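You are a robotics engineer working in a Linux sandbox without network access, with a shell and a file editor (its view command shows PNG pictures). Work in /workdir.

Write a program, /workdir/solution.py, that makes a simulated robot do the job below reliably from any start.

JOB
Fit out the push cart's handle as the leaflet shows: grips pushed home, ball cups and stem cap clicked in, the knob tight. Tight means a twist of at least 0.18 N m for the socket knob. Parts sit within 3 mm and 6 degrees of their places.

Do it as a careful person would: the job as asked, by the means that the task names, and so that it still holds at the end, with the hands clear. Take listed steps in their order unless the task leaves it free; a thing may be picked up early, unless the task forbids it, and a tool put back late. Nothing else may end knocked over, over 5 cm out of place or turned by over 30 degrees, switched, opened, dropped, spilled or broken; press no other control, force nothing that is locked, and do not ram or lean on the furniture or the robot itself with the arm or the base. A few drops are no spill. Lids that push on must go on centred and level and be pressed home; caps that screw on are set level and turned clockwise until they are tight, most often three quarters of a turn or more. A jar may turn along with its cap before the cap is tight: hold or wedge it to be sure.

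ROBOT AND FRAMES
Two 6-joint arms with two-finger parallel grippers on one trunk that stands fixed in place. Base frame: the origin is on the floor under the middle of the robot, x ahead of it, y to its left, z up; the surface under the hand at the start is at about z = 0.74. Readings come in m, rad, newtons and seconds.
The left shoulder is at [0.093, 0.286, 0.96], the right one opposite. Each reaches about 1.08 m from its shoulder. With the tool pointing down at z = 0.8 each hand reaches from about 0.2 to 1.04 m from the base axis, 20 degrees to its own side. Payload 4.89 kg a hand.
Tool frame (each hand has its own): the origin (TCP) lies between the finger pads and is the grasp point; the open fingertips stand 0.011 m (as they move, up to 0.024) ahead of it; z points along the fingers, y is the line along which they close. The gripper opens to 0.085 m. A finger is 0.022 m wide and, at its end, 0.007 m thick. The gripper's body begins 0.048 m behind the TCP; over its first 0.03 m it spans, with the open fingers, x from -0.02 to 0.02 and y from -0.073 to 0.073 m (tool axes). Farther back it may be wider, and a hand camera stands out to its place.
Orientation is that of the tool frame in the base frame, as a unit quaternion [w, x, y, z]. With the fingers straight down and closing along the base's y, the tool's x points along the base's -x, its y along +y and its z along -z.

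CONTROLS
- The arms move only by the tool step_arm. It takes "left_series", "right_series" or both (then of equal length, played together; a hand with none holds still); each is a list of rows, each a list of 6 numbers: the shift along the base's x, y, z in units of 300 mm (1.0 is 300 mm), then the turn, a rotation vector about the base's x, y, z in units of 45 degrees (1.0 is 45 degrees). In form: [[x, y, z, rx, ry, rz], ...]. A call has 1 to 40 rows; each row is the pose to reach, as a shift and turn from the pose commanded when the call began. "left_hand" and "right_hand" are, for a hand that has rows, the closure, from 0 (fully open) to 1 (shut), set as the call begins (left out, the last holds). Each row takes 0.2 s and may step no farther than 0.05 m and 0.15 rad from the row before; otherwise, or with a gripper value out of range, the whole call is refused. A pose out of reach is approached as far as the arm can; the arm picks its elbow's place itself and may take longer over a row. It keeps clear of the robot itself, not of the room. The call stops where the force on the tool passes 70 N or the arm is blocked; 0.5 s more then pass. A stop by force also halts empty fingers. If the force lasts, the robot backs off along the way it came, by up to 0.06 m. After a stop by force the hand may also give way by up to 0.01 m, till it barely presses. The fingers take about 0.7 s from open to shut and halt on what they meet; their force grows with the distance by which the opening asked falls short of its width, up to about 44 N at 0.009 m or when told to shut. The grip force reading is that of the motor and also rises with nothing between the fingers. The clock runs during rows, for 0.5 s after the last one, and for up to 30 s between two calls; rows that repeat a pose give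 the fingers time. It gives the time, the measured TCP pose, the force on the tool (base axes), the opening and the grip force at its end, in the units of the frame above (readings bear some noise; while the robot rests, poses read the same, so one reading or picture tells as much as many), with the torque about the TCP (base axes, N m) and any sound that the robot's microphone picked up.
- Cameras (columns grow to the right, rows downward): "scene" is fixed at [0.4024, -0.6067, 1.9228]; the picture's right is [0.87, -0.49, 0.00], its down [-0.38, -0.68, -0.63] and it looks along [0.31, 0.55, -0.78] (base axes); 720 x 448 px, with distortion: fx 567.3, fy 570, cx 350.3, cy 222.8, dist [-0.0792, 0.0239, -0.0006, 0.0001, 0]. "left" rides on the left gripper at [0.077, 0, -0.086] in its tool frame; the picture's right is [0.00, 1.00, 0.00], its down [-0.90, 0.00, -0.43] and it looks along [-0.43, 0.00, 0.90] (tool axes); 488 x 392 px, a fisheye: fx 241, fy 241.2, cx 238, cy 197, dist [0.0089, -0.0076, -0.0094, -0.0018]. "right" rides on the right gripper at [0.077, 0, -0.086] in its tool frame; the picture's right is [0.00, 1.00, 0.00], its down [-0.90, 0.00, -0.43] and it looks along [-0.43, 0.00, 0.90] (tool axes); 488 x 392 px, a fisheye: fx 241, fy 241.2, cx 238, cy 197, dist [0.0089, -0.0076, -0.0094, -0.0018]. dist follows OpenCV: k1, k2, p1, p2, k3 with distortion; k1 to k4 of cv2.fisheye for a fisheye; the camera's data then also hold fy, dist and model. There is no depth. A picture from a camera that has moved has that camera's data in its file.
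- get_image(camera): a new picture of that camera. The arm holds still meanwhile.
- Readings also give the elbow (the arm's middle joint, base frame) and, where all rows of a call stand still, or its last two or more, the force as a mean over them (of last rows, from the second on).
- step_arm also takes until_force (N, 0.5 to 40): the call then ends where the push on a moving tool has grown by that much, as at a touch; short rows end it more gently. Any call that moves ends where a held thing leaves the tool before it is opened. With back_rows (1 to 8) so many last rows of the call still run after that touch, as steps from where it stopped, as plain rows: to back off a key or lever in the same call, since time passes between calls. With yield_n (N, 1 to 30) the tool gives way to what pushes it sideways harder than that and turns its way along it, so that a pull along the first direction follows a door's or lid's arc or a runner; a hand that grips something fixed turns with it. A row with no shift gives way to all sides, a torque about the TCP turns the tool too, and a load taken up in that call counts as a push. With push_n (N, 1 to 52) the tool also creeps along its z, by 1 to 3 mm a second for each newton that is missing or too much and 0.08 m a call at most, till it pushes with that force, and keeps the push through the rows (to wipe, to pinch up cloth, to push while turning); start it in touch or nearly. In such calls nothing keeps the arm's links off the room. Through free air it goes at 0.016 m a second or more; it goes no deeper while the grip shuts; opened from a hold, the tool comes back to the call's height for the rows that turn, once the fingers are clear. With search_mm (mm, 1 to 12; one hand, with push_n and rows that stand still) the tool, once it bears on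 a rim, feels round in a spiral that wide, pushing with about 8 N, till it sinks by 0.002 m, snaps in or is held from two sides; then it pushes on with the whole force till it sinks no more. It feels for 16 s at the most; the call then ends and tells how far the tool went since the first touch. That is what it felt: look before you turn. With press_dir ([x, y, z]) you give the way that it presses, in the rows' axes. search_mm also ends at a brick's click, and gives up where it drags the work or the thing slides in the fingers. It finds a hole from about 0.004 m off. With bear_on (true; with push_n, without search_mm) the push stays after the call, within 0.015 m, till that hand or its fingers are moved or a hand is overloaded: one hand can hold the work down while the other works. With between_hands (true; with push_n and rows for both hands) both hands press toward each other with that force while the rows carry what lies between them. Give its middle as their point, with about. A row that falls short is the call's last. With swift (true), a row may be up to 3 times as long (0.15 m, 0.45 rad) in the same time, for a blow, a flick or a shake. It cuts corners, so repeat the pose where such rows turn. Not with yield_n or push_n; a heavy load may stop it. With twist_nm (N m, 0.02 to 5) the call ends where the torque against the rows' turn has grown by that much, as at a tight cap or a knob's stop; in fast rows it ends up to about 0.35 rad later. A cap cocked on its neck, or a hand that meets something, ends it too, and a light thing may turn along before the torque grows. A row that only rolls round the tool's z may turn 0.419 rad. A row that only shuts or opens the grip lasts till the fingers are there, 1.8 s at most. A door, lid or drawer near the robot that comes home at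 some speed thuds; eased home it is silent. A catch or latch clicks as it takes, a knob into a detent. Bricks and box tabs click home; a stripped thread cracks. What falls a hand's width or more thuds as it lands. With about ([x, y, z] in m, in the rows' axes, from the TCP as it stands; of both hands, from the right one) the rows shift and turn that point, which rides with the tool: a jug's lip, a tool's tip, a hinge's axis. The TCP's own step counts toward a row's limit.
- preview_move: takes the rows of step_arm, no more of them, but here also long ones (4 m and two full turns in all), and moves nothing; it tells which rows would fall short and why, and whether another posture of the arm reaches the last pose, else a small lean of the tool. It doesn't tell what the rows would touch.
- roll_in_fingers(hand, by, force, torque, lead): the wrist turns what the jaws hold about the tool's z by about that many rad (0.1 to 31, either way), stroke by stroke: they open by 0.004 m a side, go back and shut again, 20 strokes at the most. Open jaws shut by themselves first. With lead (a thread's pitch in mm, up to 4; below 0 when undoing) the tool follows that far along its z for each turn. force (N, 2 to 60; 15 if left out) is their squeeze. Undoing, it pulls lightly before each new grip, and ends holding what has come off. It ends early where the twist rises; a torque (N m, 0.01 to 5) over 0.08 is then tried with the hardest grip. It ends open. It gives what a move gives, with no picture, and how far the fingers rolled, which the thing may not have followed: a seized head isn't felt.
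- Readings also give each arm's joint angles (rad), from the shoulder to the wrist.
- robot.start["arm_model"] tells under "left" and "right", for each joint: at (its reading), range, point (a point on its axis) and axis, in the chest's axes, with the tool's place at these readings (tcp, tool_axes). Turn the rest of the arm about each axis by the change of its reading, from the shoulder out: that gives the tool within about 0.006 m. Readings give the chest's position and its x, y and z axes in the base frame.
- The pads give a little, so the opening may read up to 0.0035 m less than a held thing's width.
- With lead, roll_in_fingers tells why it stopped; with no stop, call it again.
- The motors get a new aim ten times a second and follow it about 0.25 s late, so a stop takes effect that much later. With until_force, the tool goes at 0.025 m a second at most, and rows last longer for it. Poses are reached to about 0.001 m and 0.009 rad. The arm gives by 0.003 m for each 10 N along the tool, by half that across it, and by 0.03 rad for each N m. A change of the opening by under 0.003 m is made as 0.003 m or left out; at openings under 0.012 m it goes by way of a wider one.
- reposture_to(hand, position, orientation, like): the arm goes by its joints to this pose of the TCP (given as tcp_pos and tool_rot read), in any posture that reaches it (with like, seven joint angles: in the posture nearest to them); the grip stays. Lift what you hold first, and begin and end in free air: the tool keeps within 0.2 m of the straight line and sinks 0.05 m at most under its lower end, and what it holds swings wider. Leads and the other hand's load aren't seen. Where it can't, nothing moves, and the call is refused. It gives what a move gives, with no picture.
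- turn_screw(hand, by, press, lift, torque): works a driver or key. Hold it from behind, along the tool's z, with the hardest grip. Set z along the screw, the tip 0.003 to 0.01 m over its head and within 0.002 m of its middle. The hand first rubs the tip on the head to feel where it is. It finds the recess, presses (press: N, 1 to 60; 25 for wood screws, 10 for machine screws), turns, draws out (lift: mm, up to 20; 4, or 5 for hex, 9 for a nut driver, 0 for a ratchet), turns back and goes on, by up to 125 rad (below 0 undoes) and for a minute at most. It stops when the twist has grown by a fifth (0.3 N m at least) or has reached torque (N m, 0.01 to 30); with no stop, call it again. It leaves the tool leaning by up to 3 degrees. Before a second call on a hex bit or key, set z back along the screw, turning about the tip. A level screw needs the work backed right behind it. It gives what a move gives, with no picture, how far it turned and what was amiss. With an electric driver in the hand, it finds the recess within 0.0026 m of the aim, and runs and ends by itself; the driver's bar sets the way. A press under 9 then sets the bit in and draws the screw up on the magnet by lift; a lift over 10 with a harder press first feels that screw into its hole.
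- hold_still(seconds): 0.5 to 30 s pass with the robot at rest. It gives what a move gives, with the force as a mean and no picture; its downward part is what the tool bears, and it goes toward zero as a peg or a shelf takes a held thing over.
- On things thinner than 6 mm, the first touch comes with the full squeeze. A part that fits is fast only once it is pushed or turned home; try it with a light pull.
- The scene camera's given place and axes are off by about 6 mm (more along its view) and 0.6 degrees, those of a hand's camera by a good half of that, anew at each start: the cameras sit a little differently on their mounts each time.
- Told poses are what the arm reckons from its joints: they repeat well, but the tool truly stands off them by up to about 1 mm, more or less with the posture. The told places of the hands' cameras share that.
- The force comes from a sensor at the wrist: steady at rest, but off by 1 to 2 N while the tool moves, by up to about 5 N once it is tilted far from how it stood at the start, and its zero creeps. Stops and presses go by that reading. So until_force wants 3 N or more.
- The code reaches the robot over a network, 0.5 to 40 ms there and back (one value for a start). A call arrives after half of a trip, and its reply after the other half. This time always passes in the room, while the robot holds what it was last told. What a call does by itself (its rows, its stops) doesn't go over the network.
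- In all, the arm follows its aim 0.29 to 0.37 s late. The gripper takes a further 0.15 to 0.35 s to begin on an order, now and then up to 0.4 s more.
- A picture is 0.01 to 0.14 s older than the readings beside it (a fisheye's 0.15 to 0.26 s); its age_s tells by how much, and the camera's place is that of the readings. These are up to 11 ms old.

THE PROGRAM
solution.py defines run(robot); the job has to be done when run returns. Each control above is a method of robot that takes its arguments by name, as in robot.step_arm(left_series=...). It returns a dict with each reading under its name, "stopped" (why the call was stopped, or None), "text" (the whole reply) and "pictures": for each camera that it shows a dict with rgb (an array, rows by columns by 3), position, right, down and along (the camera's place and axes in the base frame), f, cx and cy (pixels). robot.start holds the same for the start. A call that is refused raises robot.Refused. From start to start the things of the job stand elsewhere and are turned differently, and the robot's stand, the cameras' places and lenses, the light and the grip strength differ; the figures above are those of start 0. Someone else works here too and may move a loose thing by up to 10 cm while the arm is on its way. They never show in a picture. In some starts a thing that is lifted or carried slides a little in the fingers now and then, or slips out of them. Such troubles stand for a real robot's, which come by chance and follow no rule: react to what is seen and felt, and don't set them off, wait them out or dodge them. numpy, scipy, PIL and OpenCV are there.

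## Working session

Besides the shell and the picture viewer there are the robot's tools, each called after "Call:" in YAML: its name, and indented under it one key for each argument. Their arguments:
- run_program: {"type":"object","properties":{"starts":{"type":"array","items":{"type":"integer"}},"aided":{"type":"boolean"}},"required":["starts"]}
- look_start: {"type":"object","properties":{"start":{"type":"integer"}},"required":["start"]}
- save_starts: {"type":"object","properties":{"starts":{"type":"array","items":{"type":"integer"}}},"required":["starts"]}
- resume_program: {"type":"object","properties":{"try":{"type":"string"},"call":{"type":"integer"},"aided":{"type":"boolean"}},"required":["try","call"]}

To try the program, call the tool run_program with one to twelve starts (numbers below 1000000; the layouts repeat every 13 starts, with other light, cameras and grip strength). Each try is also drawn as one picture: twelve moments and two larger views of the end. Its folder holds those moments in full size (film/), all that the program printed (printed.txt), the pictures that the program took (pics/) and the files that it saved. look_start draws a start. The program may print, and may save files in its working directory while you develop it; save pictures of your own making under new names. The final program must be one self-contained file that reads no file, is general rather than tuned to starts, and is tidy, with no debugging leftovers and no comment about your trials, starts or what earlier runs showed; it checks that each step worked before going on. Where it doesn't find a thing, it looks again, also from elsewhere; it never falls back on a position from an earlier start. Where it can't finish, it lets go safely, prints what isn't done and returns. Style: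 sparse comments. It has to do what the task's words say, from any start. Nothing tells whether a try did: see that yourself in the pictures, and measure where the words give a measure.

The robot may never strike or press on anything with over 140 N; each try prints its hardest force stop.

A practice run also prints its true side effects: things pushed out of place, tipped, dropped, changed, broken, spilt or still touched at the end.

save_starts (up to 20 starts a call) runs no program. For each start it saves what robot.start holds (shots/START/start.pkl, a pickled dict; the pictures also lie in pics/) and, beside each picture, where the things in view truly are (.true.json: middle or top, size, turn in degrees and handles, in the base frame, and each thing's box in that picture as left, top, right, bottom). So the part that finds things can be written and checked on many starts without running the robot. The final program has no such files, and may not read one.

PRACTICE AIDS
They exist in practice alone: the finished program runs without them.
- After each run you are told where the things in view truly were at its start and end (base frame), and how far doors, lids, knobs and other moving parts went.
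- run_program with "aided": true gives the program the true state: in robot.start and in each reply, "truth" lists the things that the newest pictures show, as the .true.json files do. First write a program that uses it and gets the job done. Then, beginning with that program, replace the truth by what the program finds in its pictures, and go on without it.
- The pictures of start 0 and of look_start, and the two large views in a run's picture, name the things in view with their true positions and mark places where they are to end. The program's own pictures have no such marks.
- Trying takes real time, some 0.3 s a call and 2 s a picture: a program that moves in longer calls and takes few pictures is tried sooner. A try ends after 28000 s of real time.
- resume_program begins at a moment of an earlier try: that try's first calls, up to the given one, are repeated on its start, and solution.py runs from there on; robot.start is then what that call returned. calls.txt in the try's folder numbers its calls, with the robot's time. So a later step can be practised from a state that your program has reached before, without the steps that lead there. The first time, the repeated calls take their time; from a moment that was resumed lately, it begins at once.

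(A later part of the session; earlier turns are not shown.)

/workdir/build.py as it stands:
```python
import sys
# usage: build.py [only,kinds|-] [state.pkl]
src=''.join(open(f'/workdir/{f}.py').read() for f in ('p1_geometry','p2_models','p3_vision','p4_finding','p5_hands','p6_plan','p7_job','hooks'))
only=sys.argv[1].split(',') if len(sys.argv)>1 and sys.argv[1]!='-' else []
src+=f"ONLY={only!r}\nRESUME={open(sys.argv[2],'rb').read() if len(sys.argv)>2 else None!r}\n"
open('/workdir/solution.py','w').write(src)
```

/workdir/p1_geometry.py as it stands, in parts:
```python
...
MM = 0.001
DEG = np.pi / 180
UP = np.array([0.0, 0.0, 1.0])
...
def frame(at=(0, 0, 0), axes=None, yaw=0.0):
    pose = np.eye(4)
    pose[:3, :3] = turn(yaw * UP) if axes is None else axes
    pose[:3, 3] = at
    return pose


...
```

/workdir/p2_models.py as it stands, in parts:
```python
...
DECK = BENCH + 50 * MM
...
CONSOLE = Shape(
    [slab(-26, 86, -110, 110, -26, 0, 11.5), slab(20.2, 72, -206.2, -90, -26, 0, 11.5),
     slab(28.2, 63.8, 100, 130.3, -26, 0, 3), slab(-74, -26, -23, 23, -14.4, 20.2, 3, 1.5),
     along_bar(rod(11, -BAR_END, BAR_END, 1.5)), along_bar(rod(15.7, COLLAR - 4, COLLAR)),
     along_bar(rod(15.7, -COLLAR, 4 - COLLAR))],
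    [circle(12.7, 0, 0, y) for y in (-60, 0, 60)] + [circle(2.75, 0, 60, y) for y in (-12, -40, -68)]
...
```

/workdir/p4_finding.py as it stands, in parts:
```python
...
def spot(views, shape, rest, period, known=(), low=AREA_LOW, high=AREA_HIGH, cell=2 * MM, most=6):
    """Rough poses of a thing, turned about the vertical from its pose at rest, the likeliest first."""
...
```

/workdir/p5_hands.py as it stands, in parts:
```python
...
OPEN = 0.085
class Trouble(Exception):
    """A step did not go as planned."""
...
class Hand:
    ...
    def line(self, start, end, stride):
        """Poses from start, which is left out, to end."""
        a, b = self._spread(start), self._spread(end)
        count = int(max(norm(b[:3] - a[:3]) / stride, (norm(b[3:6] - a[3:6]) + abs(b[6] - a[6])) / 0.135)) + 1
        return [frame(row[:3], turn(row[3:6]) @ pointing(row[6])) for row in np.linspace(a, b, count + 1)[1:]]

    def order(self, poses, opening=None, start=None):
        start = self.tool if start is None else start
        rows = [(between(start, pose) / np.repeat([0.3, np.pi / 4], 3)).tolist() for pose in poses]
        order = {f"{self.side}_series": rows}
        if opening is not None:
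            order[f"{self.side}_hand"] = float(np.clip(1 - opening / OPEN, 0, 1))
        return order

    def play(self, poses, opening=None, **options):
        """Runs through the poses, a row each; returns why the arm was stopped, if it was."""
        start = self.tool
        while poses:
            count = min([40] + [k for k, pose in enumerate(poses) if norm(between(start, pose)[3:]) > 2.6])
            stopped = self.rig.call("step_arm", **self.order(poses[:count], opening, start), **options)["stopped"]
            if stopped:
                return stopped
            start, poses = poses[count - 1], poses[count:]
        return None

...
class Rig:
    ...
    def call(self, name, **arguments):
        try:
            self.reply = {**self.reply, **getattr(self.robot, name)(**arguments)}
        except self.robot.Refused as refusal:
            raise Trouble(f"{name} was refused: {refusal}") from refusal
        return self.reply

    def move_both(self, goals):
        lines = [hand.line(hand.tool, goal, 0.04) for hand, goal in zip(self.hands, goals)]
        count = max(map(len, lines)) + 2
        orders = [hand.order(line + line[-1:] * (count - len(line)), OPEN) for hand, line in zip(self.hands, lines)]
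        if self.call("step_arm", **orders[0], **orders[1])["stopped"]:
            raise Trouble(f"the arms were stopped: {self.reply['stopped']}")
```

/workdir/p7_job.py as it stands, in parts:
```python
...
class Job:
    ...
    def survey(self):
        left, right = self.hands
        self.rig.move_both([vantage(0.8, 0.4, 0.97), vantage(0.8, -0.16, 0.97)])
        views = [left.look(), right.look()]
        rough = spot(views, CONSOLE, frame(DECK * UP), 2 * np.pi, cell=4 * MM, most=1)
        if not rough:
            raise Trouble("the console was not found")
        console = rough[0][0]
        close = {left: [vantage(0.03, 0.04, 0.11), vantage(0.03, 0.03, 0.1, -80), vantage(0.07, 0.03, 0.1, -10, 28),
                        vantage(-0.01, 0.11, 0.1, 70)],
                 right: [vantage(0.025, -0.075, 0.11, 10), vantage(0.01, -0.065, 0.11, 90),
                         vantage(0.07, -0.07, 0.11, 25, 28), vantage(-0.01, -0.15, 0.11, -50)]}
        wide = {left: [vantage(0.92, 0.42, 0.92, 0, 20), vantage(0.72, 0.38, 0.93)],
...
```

View /workdir/start0/pics/000_scene.png

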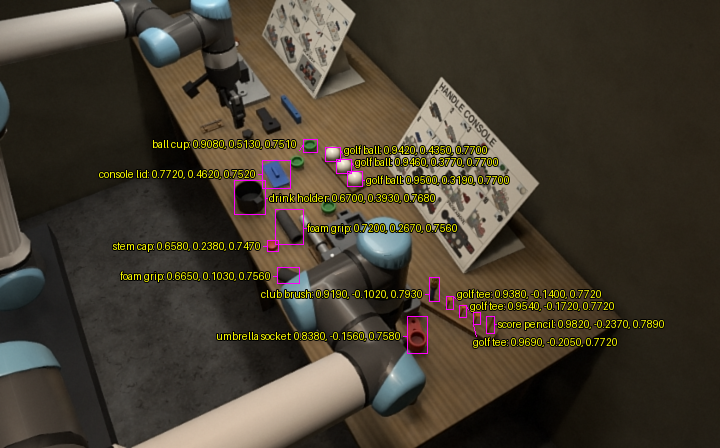

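Call:
run_program:
  starts: [3,5,6,0]
  aided: true

```text
start 3: the program crashed; ended at 48 s after 24 calls; force stops 0; side effects: none; picture: runs/007_start3/film.png
truly, at the start (base frame, m): foam grip middle [0.669, 0.115, 0.756], turned -87.0 degrees; foam grip middle [0.646, -0.015, 0.756], turned -102.0 degrees; golf ball middle [0.99, 0.457, 0.77], turned -63.0 degrees; golf ball middle [1.016, 0.405, 0.77], turned -63.0 degrees; golf ball middle [1.043, 0.354, 0.77], turned -63.0 degrees; golf tee middle [0.919, -0.135, 0.772], turned -96.0 degrees; golf tee middle [0.916, -0.17, 0.772], turned -96.0 degrees; golf tee middle [0.912, -0.206, 0.772], turned -96.0 degrees; score pencil middle [0.907, -0.241, 0.789], turned -96.0 degrees; club brush middle [0.922, -0.092, 0.793], turned -96.0 degrees; console lid middle [0.778, 0.43, 0.752], turned -89.0 degrees; drink holder middle [0.671, 0.421, 0.768], turned -105.0 degrees; umbrella socket middle [0.75, -0.198, 0.758], turned -109.0 degrees; umbrella tube middle [0.637, -0.245, 0.795], turned -93.0 degrees; stem cap middle [0.667, 0.202, 0.747], turned -99.0 degrees; ball cup middle [0.854, 0.522, 0.751], turned -105.0 degrees
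truly, at the end (base frame, m): foam grip middle [0.669, 0.115, 0.756], turned -87.0 degrees; foam grip middle [0.646, -0.015, 0.756], turned -102.0 degrees; golf ball middle [0.99, 0.457, 0.77], turned -63.0 degrees; golf ball middle [1.016, 0.405, 0.77], turned -63.0 degrees; golf ball middle [1.043, 0.354, 0.77], turned -63.0 degrees; golf tee middle [0.919, -0.135, 0.772], turned -96.0 degrees; golf tee middle [0.916, -0.17, 0.772], turned -96.0 degrees; golf tee middle [0.912, -0.206, 0.772], turned -96.0 degrees; score pencil middle [0.907, -0.241, 0.789], turned -96.0 degrees; club brush middle [0.922, -0.092, 0.793], turned -96.0 degrees; console lid middle [0.778, 0.43, 0.752], turned -89.0 degrees; drink holder middle [0.671, 0.421, 0.768], turned -105.0 degrees; umbrella socket middle [0.75, -0.198, 0.758], turned -109.0 degrees; umbrella tube middle [0.637, -0.245, 0.795], turned -93.0 degrees; stem cap middle [0.667, 0.202, 0.747], turned -99.0 degrees; ball cup middle [0.854, 0.522, 0.751], turned -105.0 degrees
 0.0851 0.1
21 look right
22 step l 16 {'left_hand': 0.0, 'right_hand': 0.0} t 32.8 [0.7199, 0.3801, 0.9298] F [-0.1, 0.2, 0.2] M [-0.04, -0.02, -0.02] w 0.0851 0.1
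23 look right
   > calibration right [0.8082, 0.0907, 0.7895] 0.13634511933016602 [-0.  0.  0. -0.  0. -0.]
   > golf ball [0.99, 0.4575, 0.77] 0
   > golf ball [1.043, 0.3542, 0.77] 0
   > golf ball [1.0164, 0.4058, 0.77] 0
   > lid [0.7784, 0.4314, 0.74] 91
   > umbrella socket [0.7605, -0.1684, 0.74] -109
   > stem cap [0.6671, 0.2023, 0.74] 0
   > ball cup [0.8942, 0.3209, 0.7402] 0
   > ball cup [0.8536, 0.5226, 0.74] 0
   > ball cup [0.8551, 0.4594, 0.74] 0
   > brush [0.9218, -0.0906, 0.745] 0
   > golf tee [0.9151, -0.1691, 0.745] 0
   > golf tee [0.9187, -0.1329, 0.745] 0
   > golf tee [0.9122, -0.2052, 0.745] 0
   > pencil [0.9073, -0.2401, 0.745] 0
   > drink holder [0.6724, 0.429, 0.7402] -105
   > foam grip [0.6687, 0.1156, 0.7566] 94
   > foam grip [0.6451, -0.0146, 0.7566] 79
   > umbrella tube [0.6369, -0.244, 0.74] 0
   > knob [0.784, -0.0744, 0.74] 5
STATE 23 foam grip
   > ===== foam grip left 8.5 0.69
24 step r 9  t 48.0 [0.6195, -0.3805, 1.0001] F [0.3, 0.5, -0.4] M [-0.08, 0.06, 0.0] w 0.0851 0.0
Traceback (most recent call last):
  File "solution.py", line 1187, in run
    job.fit(kind, seat)
    ~~~~~~~^^^^^^^^^^^^
  File "solution.py", line 1164, in fit
    self.take(part, plan)
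    ~~~~~~~~~^^^^^^^^^^^^
  File "solution.py", line 1058, in take
    self.travel(hand, shifted(grasp, max(top + 0.036 - grasp[2, 3], 0.03) * UP), plan.opening)
    ~~~~~~~~~~~^^^^^^^^^^^^^^^^^^^^^^^^^^^^^^^^^^^^^^^^^^^^^^^^^^^^^^^^^^^^^^^^^^^^^^^^^^^^^^^
  File "solution.py", line 1037, in travel
    self._travel(other, other.home, None, 0)
    ~~~~~~~~~~~~^^^^^^^^^^^^^^^^^^^^^^^^^^^^
  File "solution.py", line 1050, in _travel
    hand.move(up, over, goal, opening=opening, stride=0.03 if hand.part else 0.045, rest=rest)
    ~~~~~~~~~^^^^^^^^^^^^^^^^^^^^^^^^^^^^^^^^^^^^^^^^^^^^^^^^^^^^^^^^^^^^^^^^^^^^^^^^^^^^^^^^^
  File "solution.py", line 804, in move
    stopped = self.play((poses or [last]) + [last] * rest, opening)
  File "solution.py", line 794, in play
    start, poses = poses[count - 1], poses[count:]
                   ~~~~~^^^^^^^^^^^
IndexError: list index out of range

start 5: the program crashed; ended at 49 s after 24 calls; force stops 0; side effects: none; picture: runs/007_start5/film.png
truly, at the start (base frame, m): foam grip middle [0.79, 0.268, 0.756], turned -81.0 degrees; foam grip middle [0.663, 0.036, 0.756], turned -119.0 degrees; golf ball middle [0.915, 0.417, 0.77], turned -90.0 degrees; golf ball middle [0.915, 0.359, 0.77], turned -90.0 degrees; golf ball middle [0.915, 0.301, 0.77], turned -90.0 degrees; golf tee middle [0.988, -0.104, 0.772], turned -118.0 degrees; golf tee middle [0.971, -0.136, 0.772], turned -118.0 degrees; golf tee middle [0.954, -0.167, 0.772], turned -118.0 degrees; score pencil middle [0.936, -0.198, 0.789], turned -118.0 degrees; club brush middle [1.007, -0.066, 0.793], turned -118.0 degrees; console lid middle [0.773, 0.442, 0.752], turned -99.0 degrees; drink holder middle [0.677, 0.441, 0.768], turned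 -104.0 degrees; umbrella socket middle [0.848, -0.191, 0.758], turned -73.0 degrees; umbrella tube middle [0.7, -0.279, 0.795], turned -84.0 degrees; stem cap middle [0.705, 0.303, 0.747], turned -123.0 degrees; ball cup middle [0.87, 0.492, 0.751], turned -61.0 degrees
truly, at the end (base frame, m): foam grip middle [0.79, 0.268, 0.756], turned -81.0 degrees; foam grip middle [0.663, 0.036, 0.756], turned -119.0 degrees; golf ball middle [0.915, 0.417, 0.77], turned -90.0 degrees; golf ball middle [0.915, 0.359, 0.77], turned -90.0 degrees; golf ball middle [0.915, 0.301, 0.77], turned -90.0 degrees; golf tee middle [0.988, -0.104, 0.772], turned -118.0 degrees; golf tee middle [0.971, -0.136, 0.772], turned -118.0 degrees; golf tee middle [0.954, -0.167, 0.772], turned -118.0 degrees; score pencil middle [0.936, -0.198, 0.789], turned -118.0 degrees; club brush middle [1.007, -0.066, 0.793], turned -118.0 degrees; console lid middle [0.773, 0.442, 0.752], turned -99.0 degrees; drink holder middle [0.677, 0.441, 0.768], turned -104.0 degrees; umbrella socket middle [0.848, -0.191, 0.758], turned -73.0 degrees; umbrella tube middle [0.7, -0.279, 0.795], turned -84.0 degrees; stem cap middle [0.705, 0.303, 0.747], turned -123.0 degrees; ball cup middle [0.87, 0.492, 0.751], turned -61.0 degrees
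t
22 step l 16 {'left_hand': 0.0, 'right_hand': 0.0} t 33.5 [0.7207, 0.3789, 0.9302] F [-0.5, 0.6, -1.1] M [-0.1, -0.07, -0.02] w 0.0851 0.1
23 look right
   > calibration right [0.8082, 0.0898, 0.7893] 0.11434206852748799 [ 0.    0.    0.   -0.01  0.    0.  ]
   > golf ball [0.9159, 0.4176, 0.77] 0
   > golf ball [0.9156, 0.3022, 0.7702] 0
   > golf ball [0.9157, 0.3596, 0.7701] 0
   > lid [0.773, 0.4435, 0.74] 81
   > umbrella socket [0.8383, -0.1611, 0.7401] -73
   > stem cap [0.7045, 0.3038, 0.74] 0
   > ball cup [0.8697, 0.4925, 0.74] 0
   > ball cup [0.8523, 0.3517, 0.74] 0
   > ball cup [0.8407, 0.4185, 0.74] 0
   > brush [1.0061, -0.0652, 0.745] 0
   > golf tee [0.9532, -0.1666, 0.745] 0
   > golf tee [0.9703, -0.1349, 0.745] 0
   > golf tee [0.9872, -0.103, 0.745] 0
   > pencil [0.9355, -0.1974, 0.745] 0
   > drink holder [0.6781, 0.4494, 0.7401] -105
   > foam grip [0.7896, 0.2686, 0.7566] 99
   > foam grip [0.6629, 0.0353, 0.7565] 61
   > umbrella tube [0.6994, -0.2794, 0.7399] 0
   > knob [0.7422, -0.2125, 0.74] 23
STATE 23 foam grip
   > ===== foam grip left 8.5 0.73
24 step r 9  t 48.5 [0.6206, -0.3808, 1.0001] F [-0.2, -0.2, 0.3] M [0.03, -0.02, -0.02] w 0.0851 0.0
Traceback (most recent call last):
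  File "solution.py", line 1187, in run
    job.fit(kind, seat)
    ~~~~~~~^^^^^^^^^^^^
  File "solution.py", line 1164, in fit
    self.take(part, plan)
    ~~~~~~~~~^^^^^^^^^^^^
  File "solution.py", line 1058, in take
    self.travel(hand, shifted(grasp, max(top + 0.036 - grasp[2, 3], 0.03) * UP), plan.opening)
    ~~~~~~~~~~~^^^^^^^^^^^^^^^^^^^^^^^^^^^^^^^^^^^^^^^^^^^^^^^^^^^^^^^^^^^^^^^^^^^^^^^^^^^^^^^
  File "solution.py", line 1037, in travel
    self._travel(other, other.home, None, 0)
    ~~~~~~~~~~~~^^^^^^^^^^^^^^^^^^^^^^^^^^^^
  File "solution.py", line 1050, in _travel
    hand.move(up, over, goal, opening=opening, stride=0.03 if hand.part else 0.045, rest=rest)
    ~~~~~~~~~^^^^^^^^^^^^^^^^^^^^^^^^^^^^^^^^^^^^^^^^^^^^^^^^^^^^^^^^^^^^^^^^^^^^^^^^^^^^^^^^^
  File "solution.py", line 804, in move
    stopped = self.play((poses or [last]) + [last] * rest, opening)
  File "solution.py", line 794, in play
    start, poses = poses[count - 1], poses[count:]
                   ~~~~~^^^^^^^^^^^
IndexError: list index out of range

start 6: the program crashed; ended at 48 s after 24 calls; force stops 0; side effects: none; picture: runs/007_start6/film.png
truly, at the start (base frame, m): foam grip middle [0.68, 0.146, 0.756], turned -105.0 degrees; foam grip middle [0.686, -0.011, 0.756], turned -103.0 degrees; golf ball middle [0.934, 0.48, 0.77], turned -70.0 degrees; golf ball middle [0.953, 0.425, 0.77], turned -70.0 degrees; golf ball middle [0.973, 0.37, 0.77], turned -70.0 degrees; golf tee middle [0.938, -0.192, 0.772], turned -97.0 degrees; golf tee middle [0.934, -0.228, 0.772], turned -97.0 degrees; golf tee middle [0.929, -0.264, 0.772], turned -97.0 degrees; score pencil middle [0.924, -0.299, 0.789], turned -97.0 degrees; club brush middle [0.942,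 -0.15, 0.793], turned -97.0 degrees; console lid middle [0.774, 0.444, 0.752], turned -101.0 degrees; drink holder middle [0.671, 0.444, 0.768], turned -89.0 degrees; umbrella socket middle [0.861, -0.228, 0.758], turned -90.0 degrees; umbrella tube middle [0.746, -0.197, 0.795], turned -127.0 degrees; stem cap middle [0.707, 0.24, 0.747], turned -91.0 degrees; ball cup middle [0.854, 0.509, 0.751], turned -106.0 degrees
truly, at the end (base frame, m): foam grip middle [0.68, 0.146, 0.756], turned -105.0 degrees; foam grip middle [0.686, -0.011, 0.756], turned -103.0 degrees; golf ball middle [0.934, 0.48, 0.77], turned -70.0 degrees; golf ball middle [0.953, 0.425, 0.77], turned -70.0 degrees; golf ball middle [0.973, 0.37, 0.77], turned -70.0 degrees; golf tee middle [0.938, -0.192, 0.772], turned -97.0 degrees; golf tee middle [0.934, -0.228, 0.772], turned -97.0 degrees; golf tee middle [0.929, -0.264, 0.772], turned -97.0 degrees; score pencil middle [0.924, -0.299, 0.789], turned -97.0 degrees; club brush middle [0.942, -0.15, 0.793], turned -97.0 degrees; console lid middle [0.774, 0.444, 0.752], turned -101.0 degrees; drink holder middle [0.671, 0.444, 0.768], turned -89.0 degrees; umbrella socket middle [0.861, -0.228, 0.758], turned -90.0 degrees; umbrella tube middle [0.746, -0.197, 0.795], turned -127.0 degrees; stem cap middle [0.707, 0.24, 0.747], turned -91.0 degrees; ball cup middle [0.854, 0.509, 0.751], turned -106.0 degrees
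852 0.1
21 look right
22 step l 16 {'left_hand': 0.0, 'right_hand': 0.0} t 33.0 [0.7205, 0.38, 0.9297] F [-0.1, 0.5, -0.5] M [-0.07, -0.03, -0.01] w 0.0852 0.2
23 look right
   > calibration right [0.8088, 0.0888, 0.7891] 0.11499316264230397 [ 0.   -0.    0.    0.    0.01 -0.  ]
   > golf ball [0.9324, 0.4805, 0.77] 0
   > golf ball [0.9716, 0.3712, 0.77] 0
   > golf ball [0.9525, 0.4258, 0.77] 0
   > lid [0.772, 0.445, 0.74] 80
   > umbrella socket [0.8613, -0.1983, 0.7401] -91
   > stem cap [0.7061, 0.24, 0.74] 0
   > ball cup [0.7375, 0.3351, 0.74] 0
   > ball cup [0.8519, 0.5087, 0.74] 0
   > ball cup [0.9478, 0.2507, 0.74] 0
   > brush [0.9421, -0.1505, 0.745] 0
   > golf tee [0.9385, -0.193, 0.745] 0
   > golf tee [0.93, -0.2654, 0.745] 0
   > golf tee [0.9339, -0.2293, 0.745] 0
   > pencil [0.9244, -0.3, 0.745] 0
   > drink holder [0.6693, 0.4514, 0.74] -89
   > foam grip [0.6861, -0.0125, 0.7566] 77
   > foam grip [0.6798, 0.1457, 0.7565] 76
   > umbrella tube [0.7465, -0.1981, 0.74] 0
   > knob [0.7177, -0.1064, 0.74] 19
STATE 23 foam grip
   > ===== foam grip left 7.1 1.26
24 step r 9  t 48.5 [0.6195, -0.3795, 1.0002] F [0.6, 0.4, 0.0] M [-0.06, 0.08, 0.01] w 0.0852 0.0
Traceback (most recent call last):
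  File "solution.py", line 1187, in run
    job.fit(kind, seat)
    ~~~~~~~^^^^^^^^^^^^
  File "solution.py", line 1164, in fit
    self.take(part, plan)
    ~~~~~~~~~^^^^^^^^^^^^
  File "solution.py", line 1058, in take
    self.travel(hand, shifted(grasp, max(top + 0.036 - grasp[2, 3], 0.03) * UP), plan.opening)
    ~~~~~~~~~~~^^^^^^^^^^^^^^^^^^^^^^^^^^^^^^^^^^^^^^^^^^^^^^^^^^^^^^^^^^^^^^^^^^^^^^^^^^^^^^^
  File "solution.py", line 1037, in travel
    self._travel(other, other.home, None, 0)
    ~~~~~~~~~~~~^^^^^^^^^^^^^^^^^^^^^^^^^^^^
  File "solution.py", line 1050, in _travel
    hand.move(up, over, goal, opening=opening, stride=0.03 if hand.part else 0.045, rest=rest)
    ~~~~~~~~~^^^^^^^^^^^^^^^^^^^^^^^^^^^^^^^^^^^^^^^^^^^^^^^^^^^^^^^^^^^^^^^^^^^^^^^^^^^^^^^^^
  File "solution.py", line 804, in move
    stopped = self.play((poses or [last]) + [last] * rest, opening)
  File "solution.py", line 794, in play
    start, poses = poses[count - 1], poses[count:]
                   ~~~~~^^^^^^^^^^^
IndexError: list index out of range

start 0: the program crashed; ended at 18 s after 10 calls; force stops 0; side effects: none; picture: runs/007_start0/film.png
truly, at the start (base frame, m): foam grip middle [0.72, 0.267, 0.756], turned -89.0 degrees; foam grip middle [0.665, 0.103, 0.756], turned -57.0 degrees; golf ball middle [0.942, 0.435, 0.77], turned -86.0 degrees; golf ball middle [0.946, 0.377, 0.77], turned -86.0 degrees; golf ball middle [0.95, 0.319, 0.77], turned -86.0 degrees; golf tee middle [0.938, -0.14, 0.772], turned -65.0 degrees; golf tee middle [0.954, -0.172, 0.772], turned -65.0 degrees; golf tee middle [0.969, -0.205, 0.772], turned -65.0 degrees; score pencil middle [0.982, -0.237, 0.789], turned -65.0 degrees; club brush middle [0.919, -0.102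, 0.793], turned -65.0 degrees; console lid middle [0.772, 0.462, 0.752], turned -93.0 degrees; drink holder middle [0.67, 0.393, 0.768], turned -78.0 degrees; umbrella socket middle [0.838, -0.156, 0.758], turned -116.0 degrees; umbrella tube middle [0.746, -0.277, 0.795], turned -98.0 degrees; stem cap middle [0.658, 0.238, 0.747], turned -56.0 degrees; ball cup middle [0.908, 0.513, 0.751], turned -106.0 degrees
truly, at the end (base frame, m): foam grip middle [0.72, 0.267, 0.756], turned -89.0 degrees; foam grip middle [0.665, 0.103, 0.756], turned -57.0 degrees; golf ball middle [0.942, 0.435, 0.77], turned -86.0 degrees; golf ball middle [0.946, 0.377, 0.77], turned -86.0 degrees; golf ball middle [0.95, 0.319, 0.77], turned -86.0 degrees; golf tee middle [0.938, -0.14, 0.772], turned -65.0 degrees; golf tee middle [0.954, -0.172, 0.772], turned -65.0 degrees; golf tee middle [0.969, -0.205, 0.772], turned -65.0 degrees; score pencil middle [0.982, -0.237, 0.789], turned -65.0 degrees; club brush middle [0.919, -0.102, 0.793], turned -65.0 degrees; console lid middle [0.772, 0.462, 0.752], turned -93.0 degrees; drink holder middle [0.67, 0.393, 0.768], turned -78.0 degrees; umbrella socket middle [0.838, -0.156, 0.758], turned -116.0 degrees; umbrella tube middle [0.746, -0.277, 0.795], turned -98.0 degrees; stem cap middle [0.658, 0.238, 0.747], turned -56.0 degrees; ball cup middle [0.844, 0.469, 0.751], turned -81.0 degrees
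1 step l 6 {'left_hand': 0.0, 'right_hand': 0.0} t 1.8 [0.7995, 0.3998, 0.9697] F [0.0, 0.0, 0.4] M [0.01, -0.02, 0.0] w 0.0852 0.0
2 look left
3 look right
4 step l 26 {'left_hand': 0.0, 'right_hand': 0.0} t 8.8 [0.8474, 0.0473, 0.9007] F [0.0, -0.1, 0.2] M [0.0, 0.01, -0.02] w 0.0852 0.1
5 look left
6 look right
7 step l 39 {'left_hand': 0.0, 'right_hand': 0.0} t 17.3 [0.8467, 0.0577, 0.8893] F [0.1, 0.0, 0.3] M [0.0, 0.0, 0.0] w 0.0852 0.0
8 look left
9 look right
Traceback (most recent call last):
  File "solution.py", line 827, in call
    self.reply = {**self.reply, **getattr(self.robot, name)(**arguments)}
                                  ~~~~~~~~~~~~~~~~~~~~~~~~~^^^^^^^^^^^^^
Refused: the rows must be a list of 1 to 40 entries

The above exception was the direct cause of the following exception:

Traceback (most recent call last):
  File "solution.py", line 1183, in run
    job = begin(Job, robot)
  File "solution.py", line 1228, in begin
    job=Job(robot); job.survey(); return job
                    ~~~~~~~~~~^^
  File "solution.py", line 996, in survey
    self.rig.move_both([goals[left], goals[right]])
    ~~~~~~~~~~~~~~~~~~^^^^^^^^^^^^^^^^^^^^^^^^^^^^^
  File "solution.py", line 836, in move_both
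    if self.call("step_arm", **orders[0], **orders[1])["stopped"]:
       ~~~~~~~~~^^^^^^^^^^^^^^^^^^^^^^^^^^^^^^^^^^^^^^
  File "solution.py", line 1199, in _logged
    r=_call(self,name,**a); _n[0]+=1
  File "solution.py", line 829, in call
    raise Trouble(f"{name} was refused: {refusal}") from refusal
<run_path>.Trouble: step_arm was refused: the rows must be a list of 1 to 40 entries
```

```bash
cd /workdir && ls runs/007_start0 runs/007_start0/pics && python3 - <<'E'
import cv2,glob,numpy as np
f=sorted(glob.glob('runs/007_start0/pics/*.png'));print(f)
ims=[cv2.imread(x)[::-1,::-1] for x in f if 'scene' not in x][:6]
cv2.imwrite('v/a.png',np.vstack([np.hstack(ims[:3]),np.hstack(ims[3:6])]))
E
```

```text
runs/007_start0:
calls.txt
film
film.png
pics
printed.txt
solution.py

runs/007_start0/pics:
000_left.json
000_left.png
000_right.json
000_right.png
000_scene.json
000_scene.png
002_left.json
002_left.png
003_right.json
003_right.png
006_left.json
006_left.png
007_right.json
007_right.png
010_left.json
010_left.png
011_right.json
011_right.png
['runs/007_start0/pics/000_left.png', 'runs/007_start0/pics/000_right.png', 'runs/007_start0/pics/000_scene.png', 'runs/007_start0/pics/002_left.png', 'runs/007_start0/pics/003_right.png', 'runs/007_start0/pics/006_left.png', 'runs/007_start0/pics/007_right.png', 'runs/007_start0/pics/010_left.png', 'runs/007_start0/pics/011_right.png']
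```

View /workdir/v/a.png

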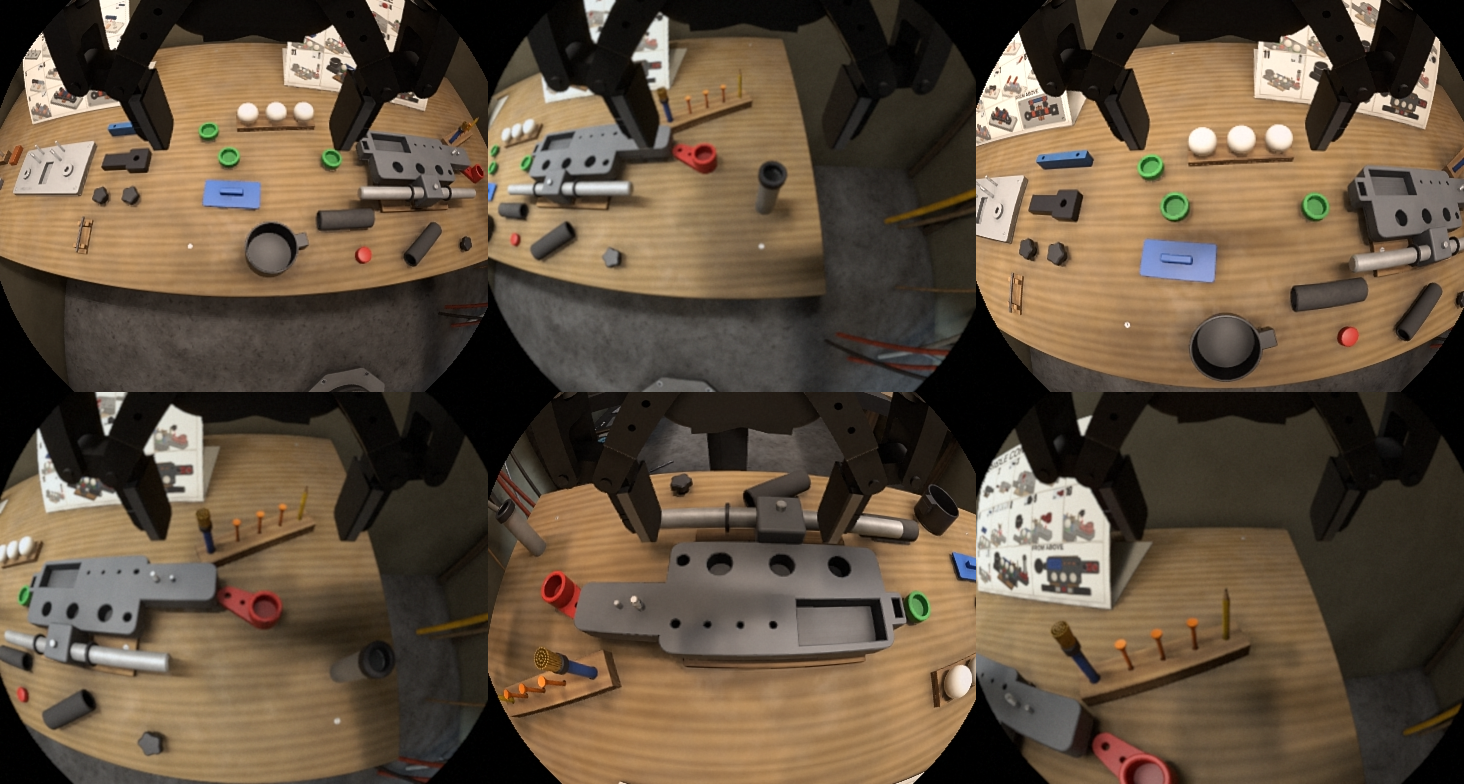

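```bash
cd /workdir && python3 - <<'E'
s=open('p5_hands.py').read()
s=s.replace("count = min([40] + [k","count = min([40, len(poses)] + [k")
s=s.replace('''        orders = [hand.order(line + line[-1:] * (count - len(line)), OPEN) for hand, line in zip(self.hands, lines)]
        if self.call("step_arm", **orders[0], **orders[1])["stopped"]:
            raise Trouble(f"the arms were stopped: {self.reply['stopped']}")
''','''        lines = [[hand.tool] + line + line[-1:] * (count - len(line)) for hand, line in zip(self.hands, lines)]
        for k in range(0, count, 20):
            orders = [hand.order(line[k + 1:k + 21], OPEN, line[k]) for hand, line in zip(self.hands, lines)]
            if self.call("step_arm", **orders[0], **orders[1])["stopped"]:
                raise Trouble(f"the arms were stopped: {self.reply['stopped']}")
''')
open('p5_hands.py','w').write(s)
s=open('p7_job.py').read()
s=s.replace("spot(views, CONSOLE, frame(DECK * UP), 2 * np.pi, cell=4 * MM, most=1)","spot(views, CONSOLE, frame(DECK * UP, yaw=-45 * DEG), 90 * DEG, cell=4 * MM, most=1)")
open('p7_job.py','w').write(s)
E
python3 build.py; cat runs/007_start3/calls.txt | head -30
```

```text
1 2.5 s step_arm
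2 2.5 s get_image
3 2.5 s get_image
4 6.0 s step_arm
5 6.0 s get_image
6 6.0 s get_image
7 9.3 s step_arm
8 9.3 s get_image
9 9.3 s get_image
10 13.0 s step_arm
11 13.0 s get_image
12 17.1 s step_arm
13 17.1 s get_image
14 21.9 s step_arm
15 21.9 s get_image
16 21.9 s get_image
17 25.2 s step_arm
18 25.2 s get_image
19 25.2 s get_image
20 28.9 s step_arm
21 28.9 s get_image
22 32.8 s step_arm
23 32.8 s get_image
24 48.0 s step_arm
```

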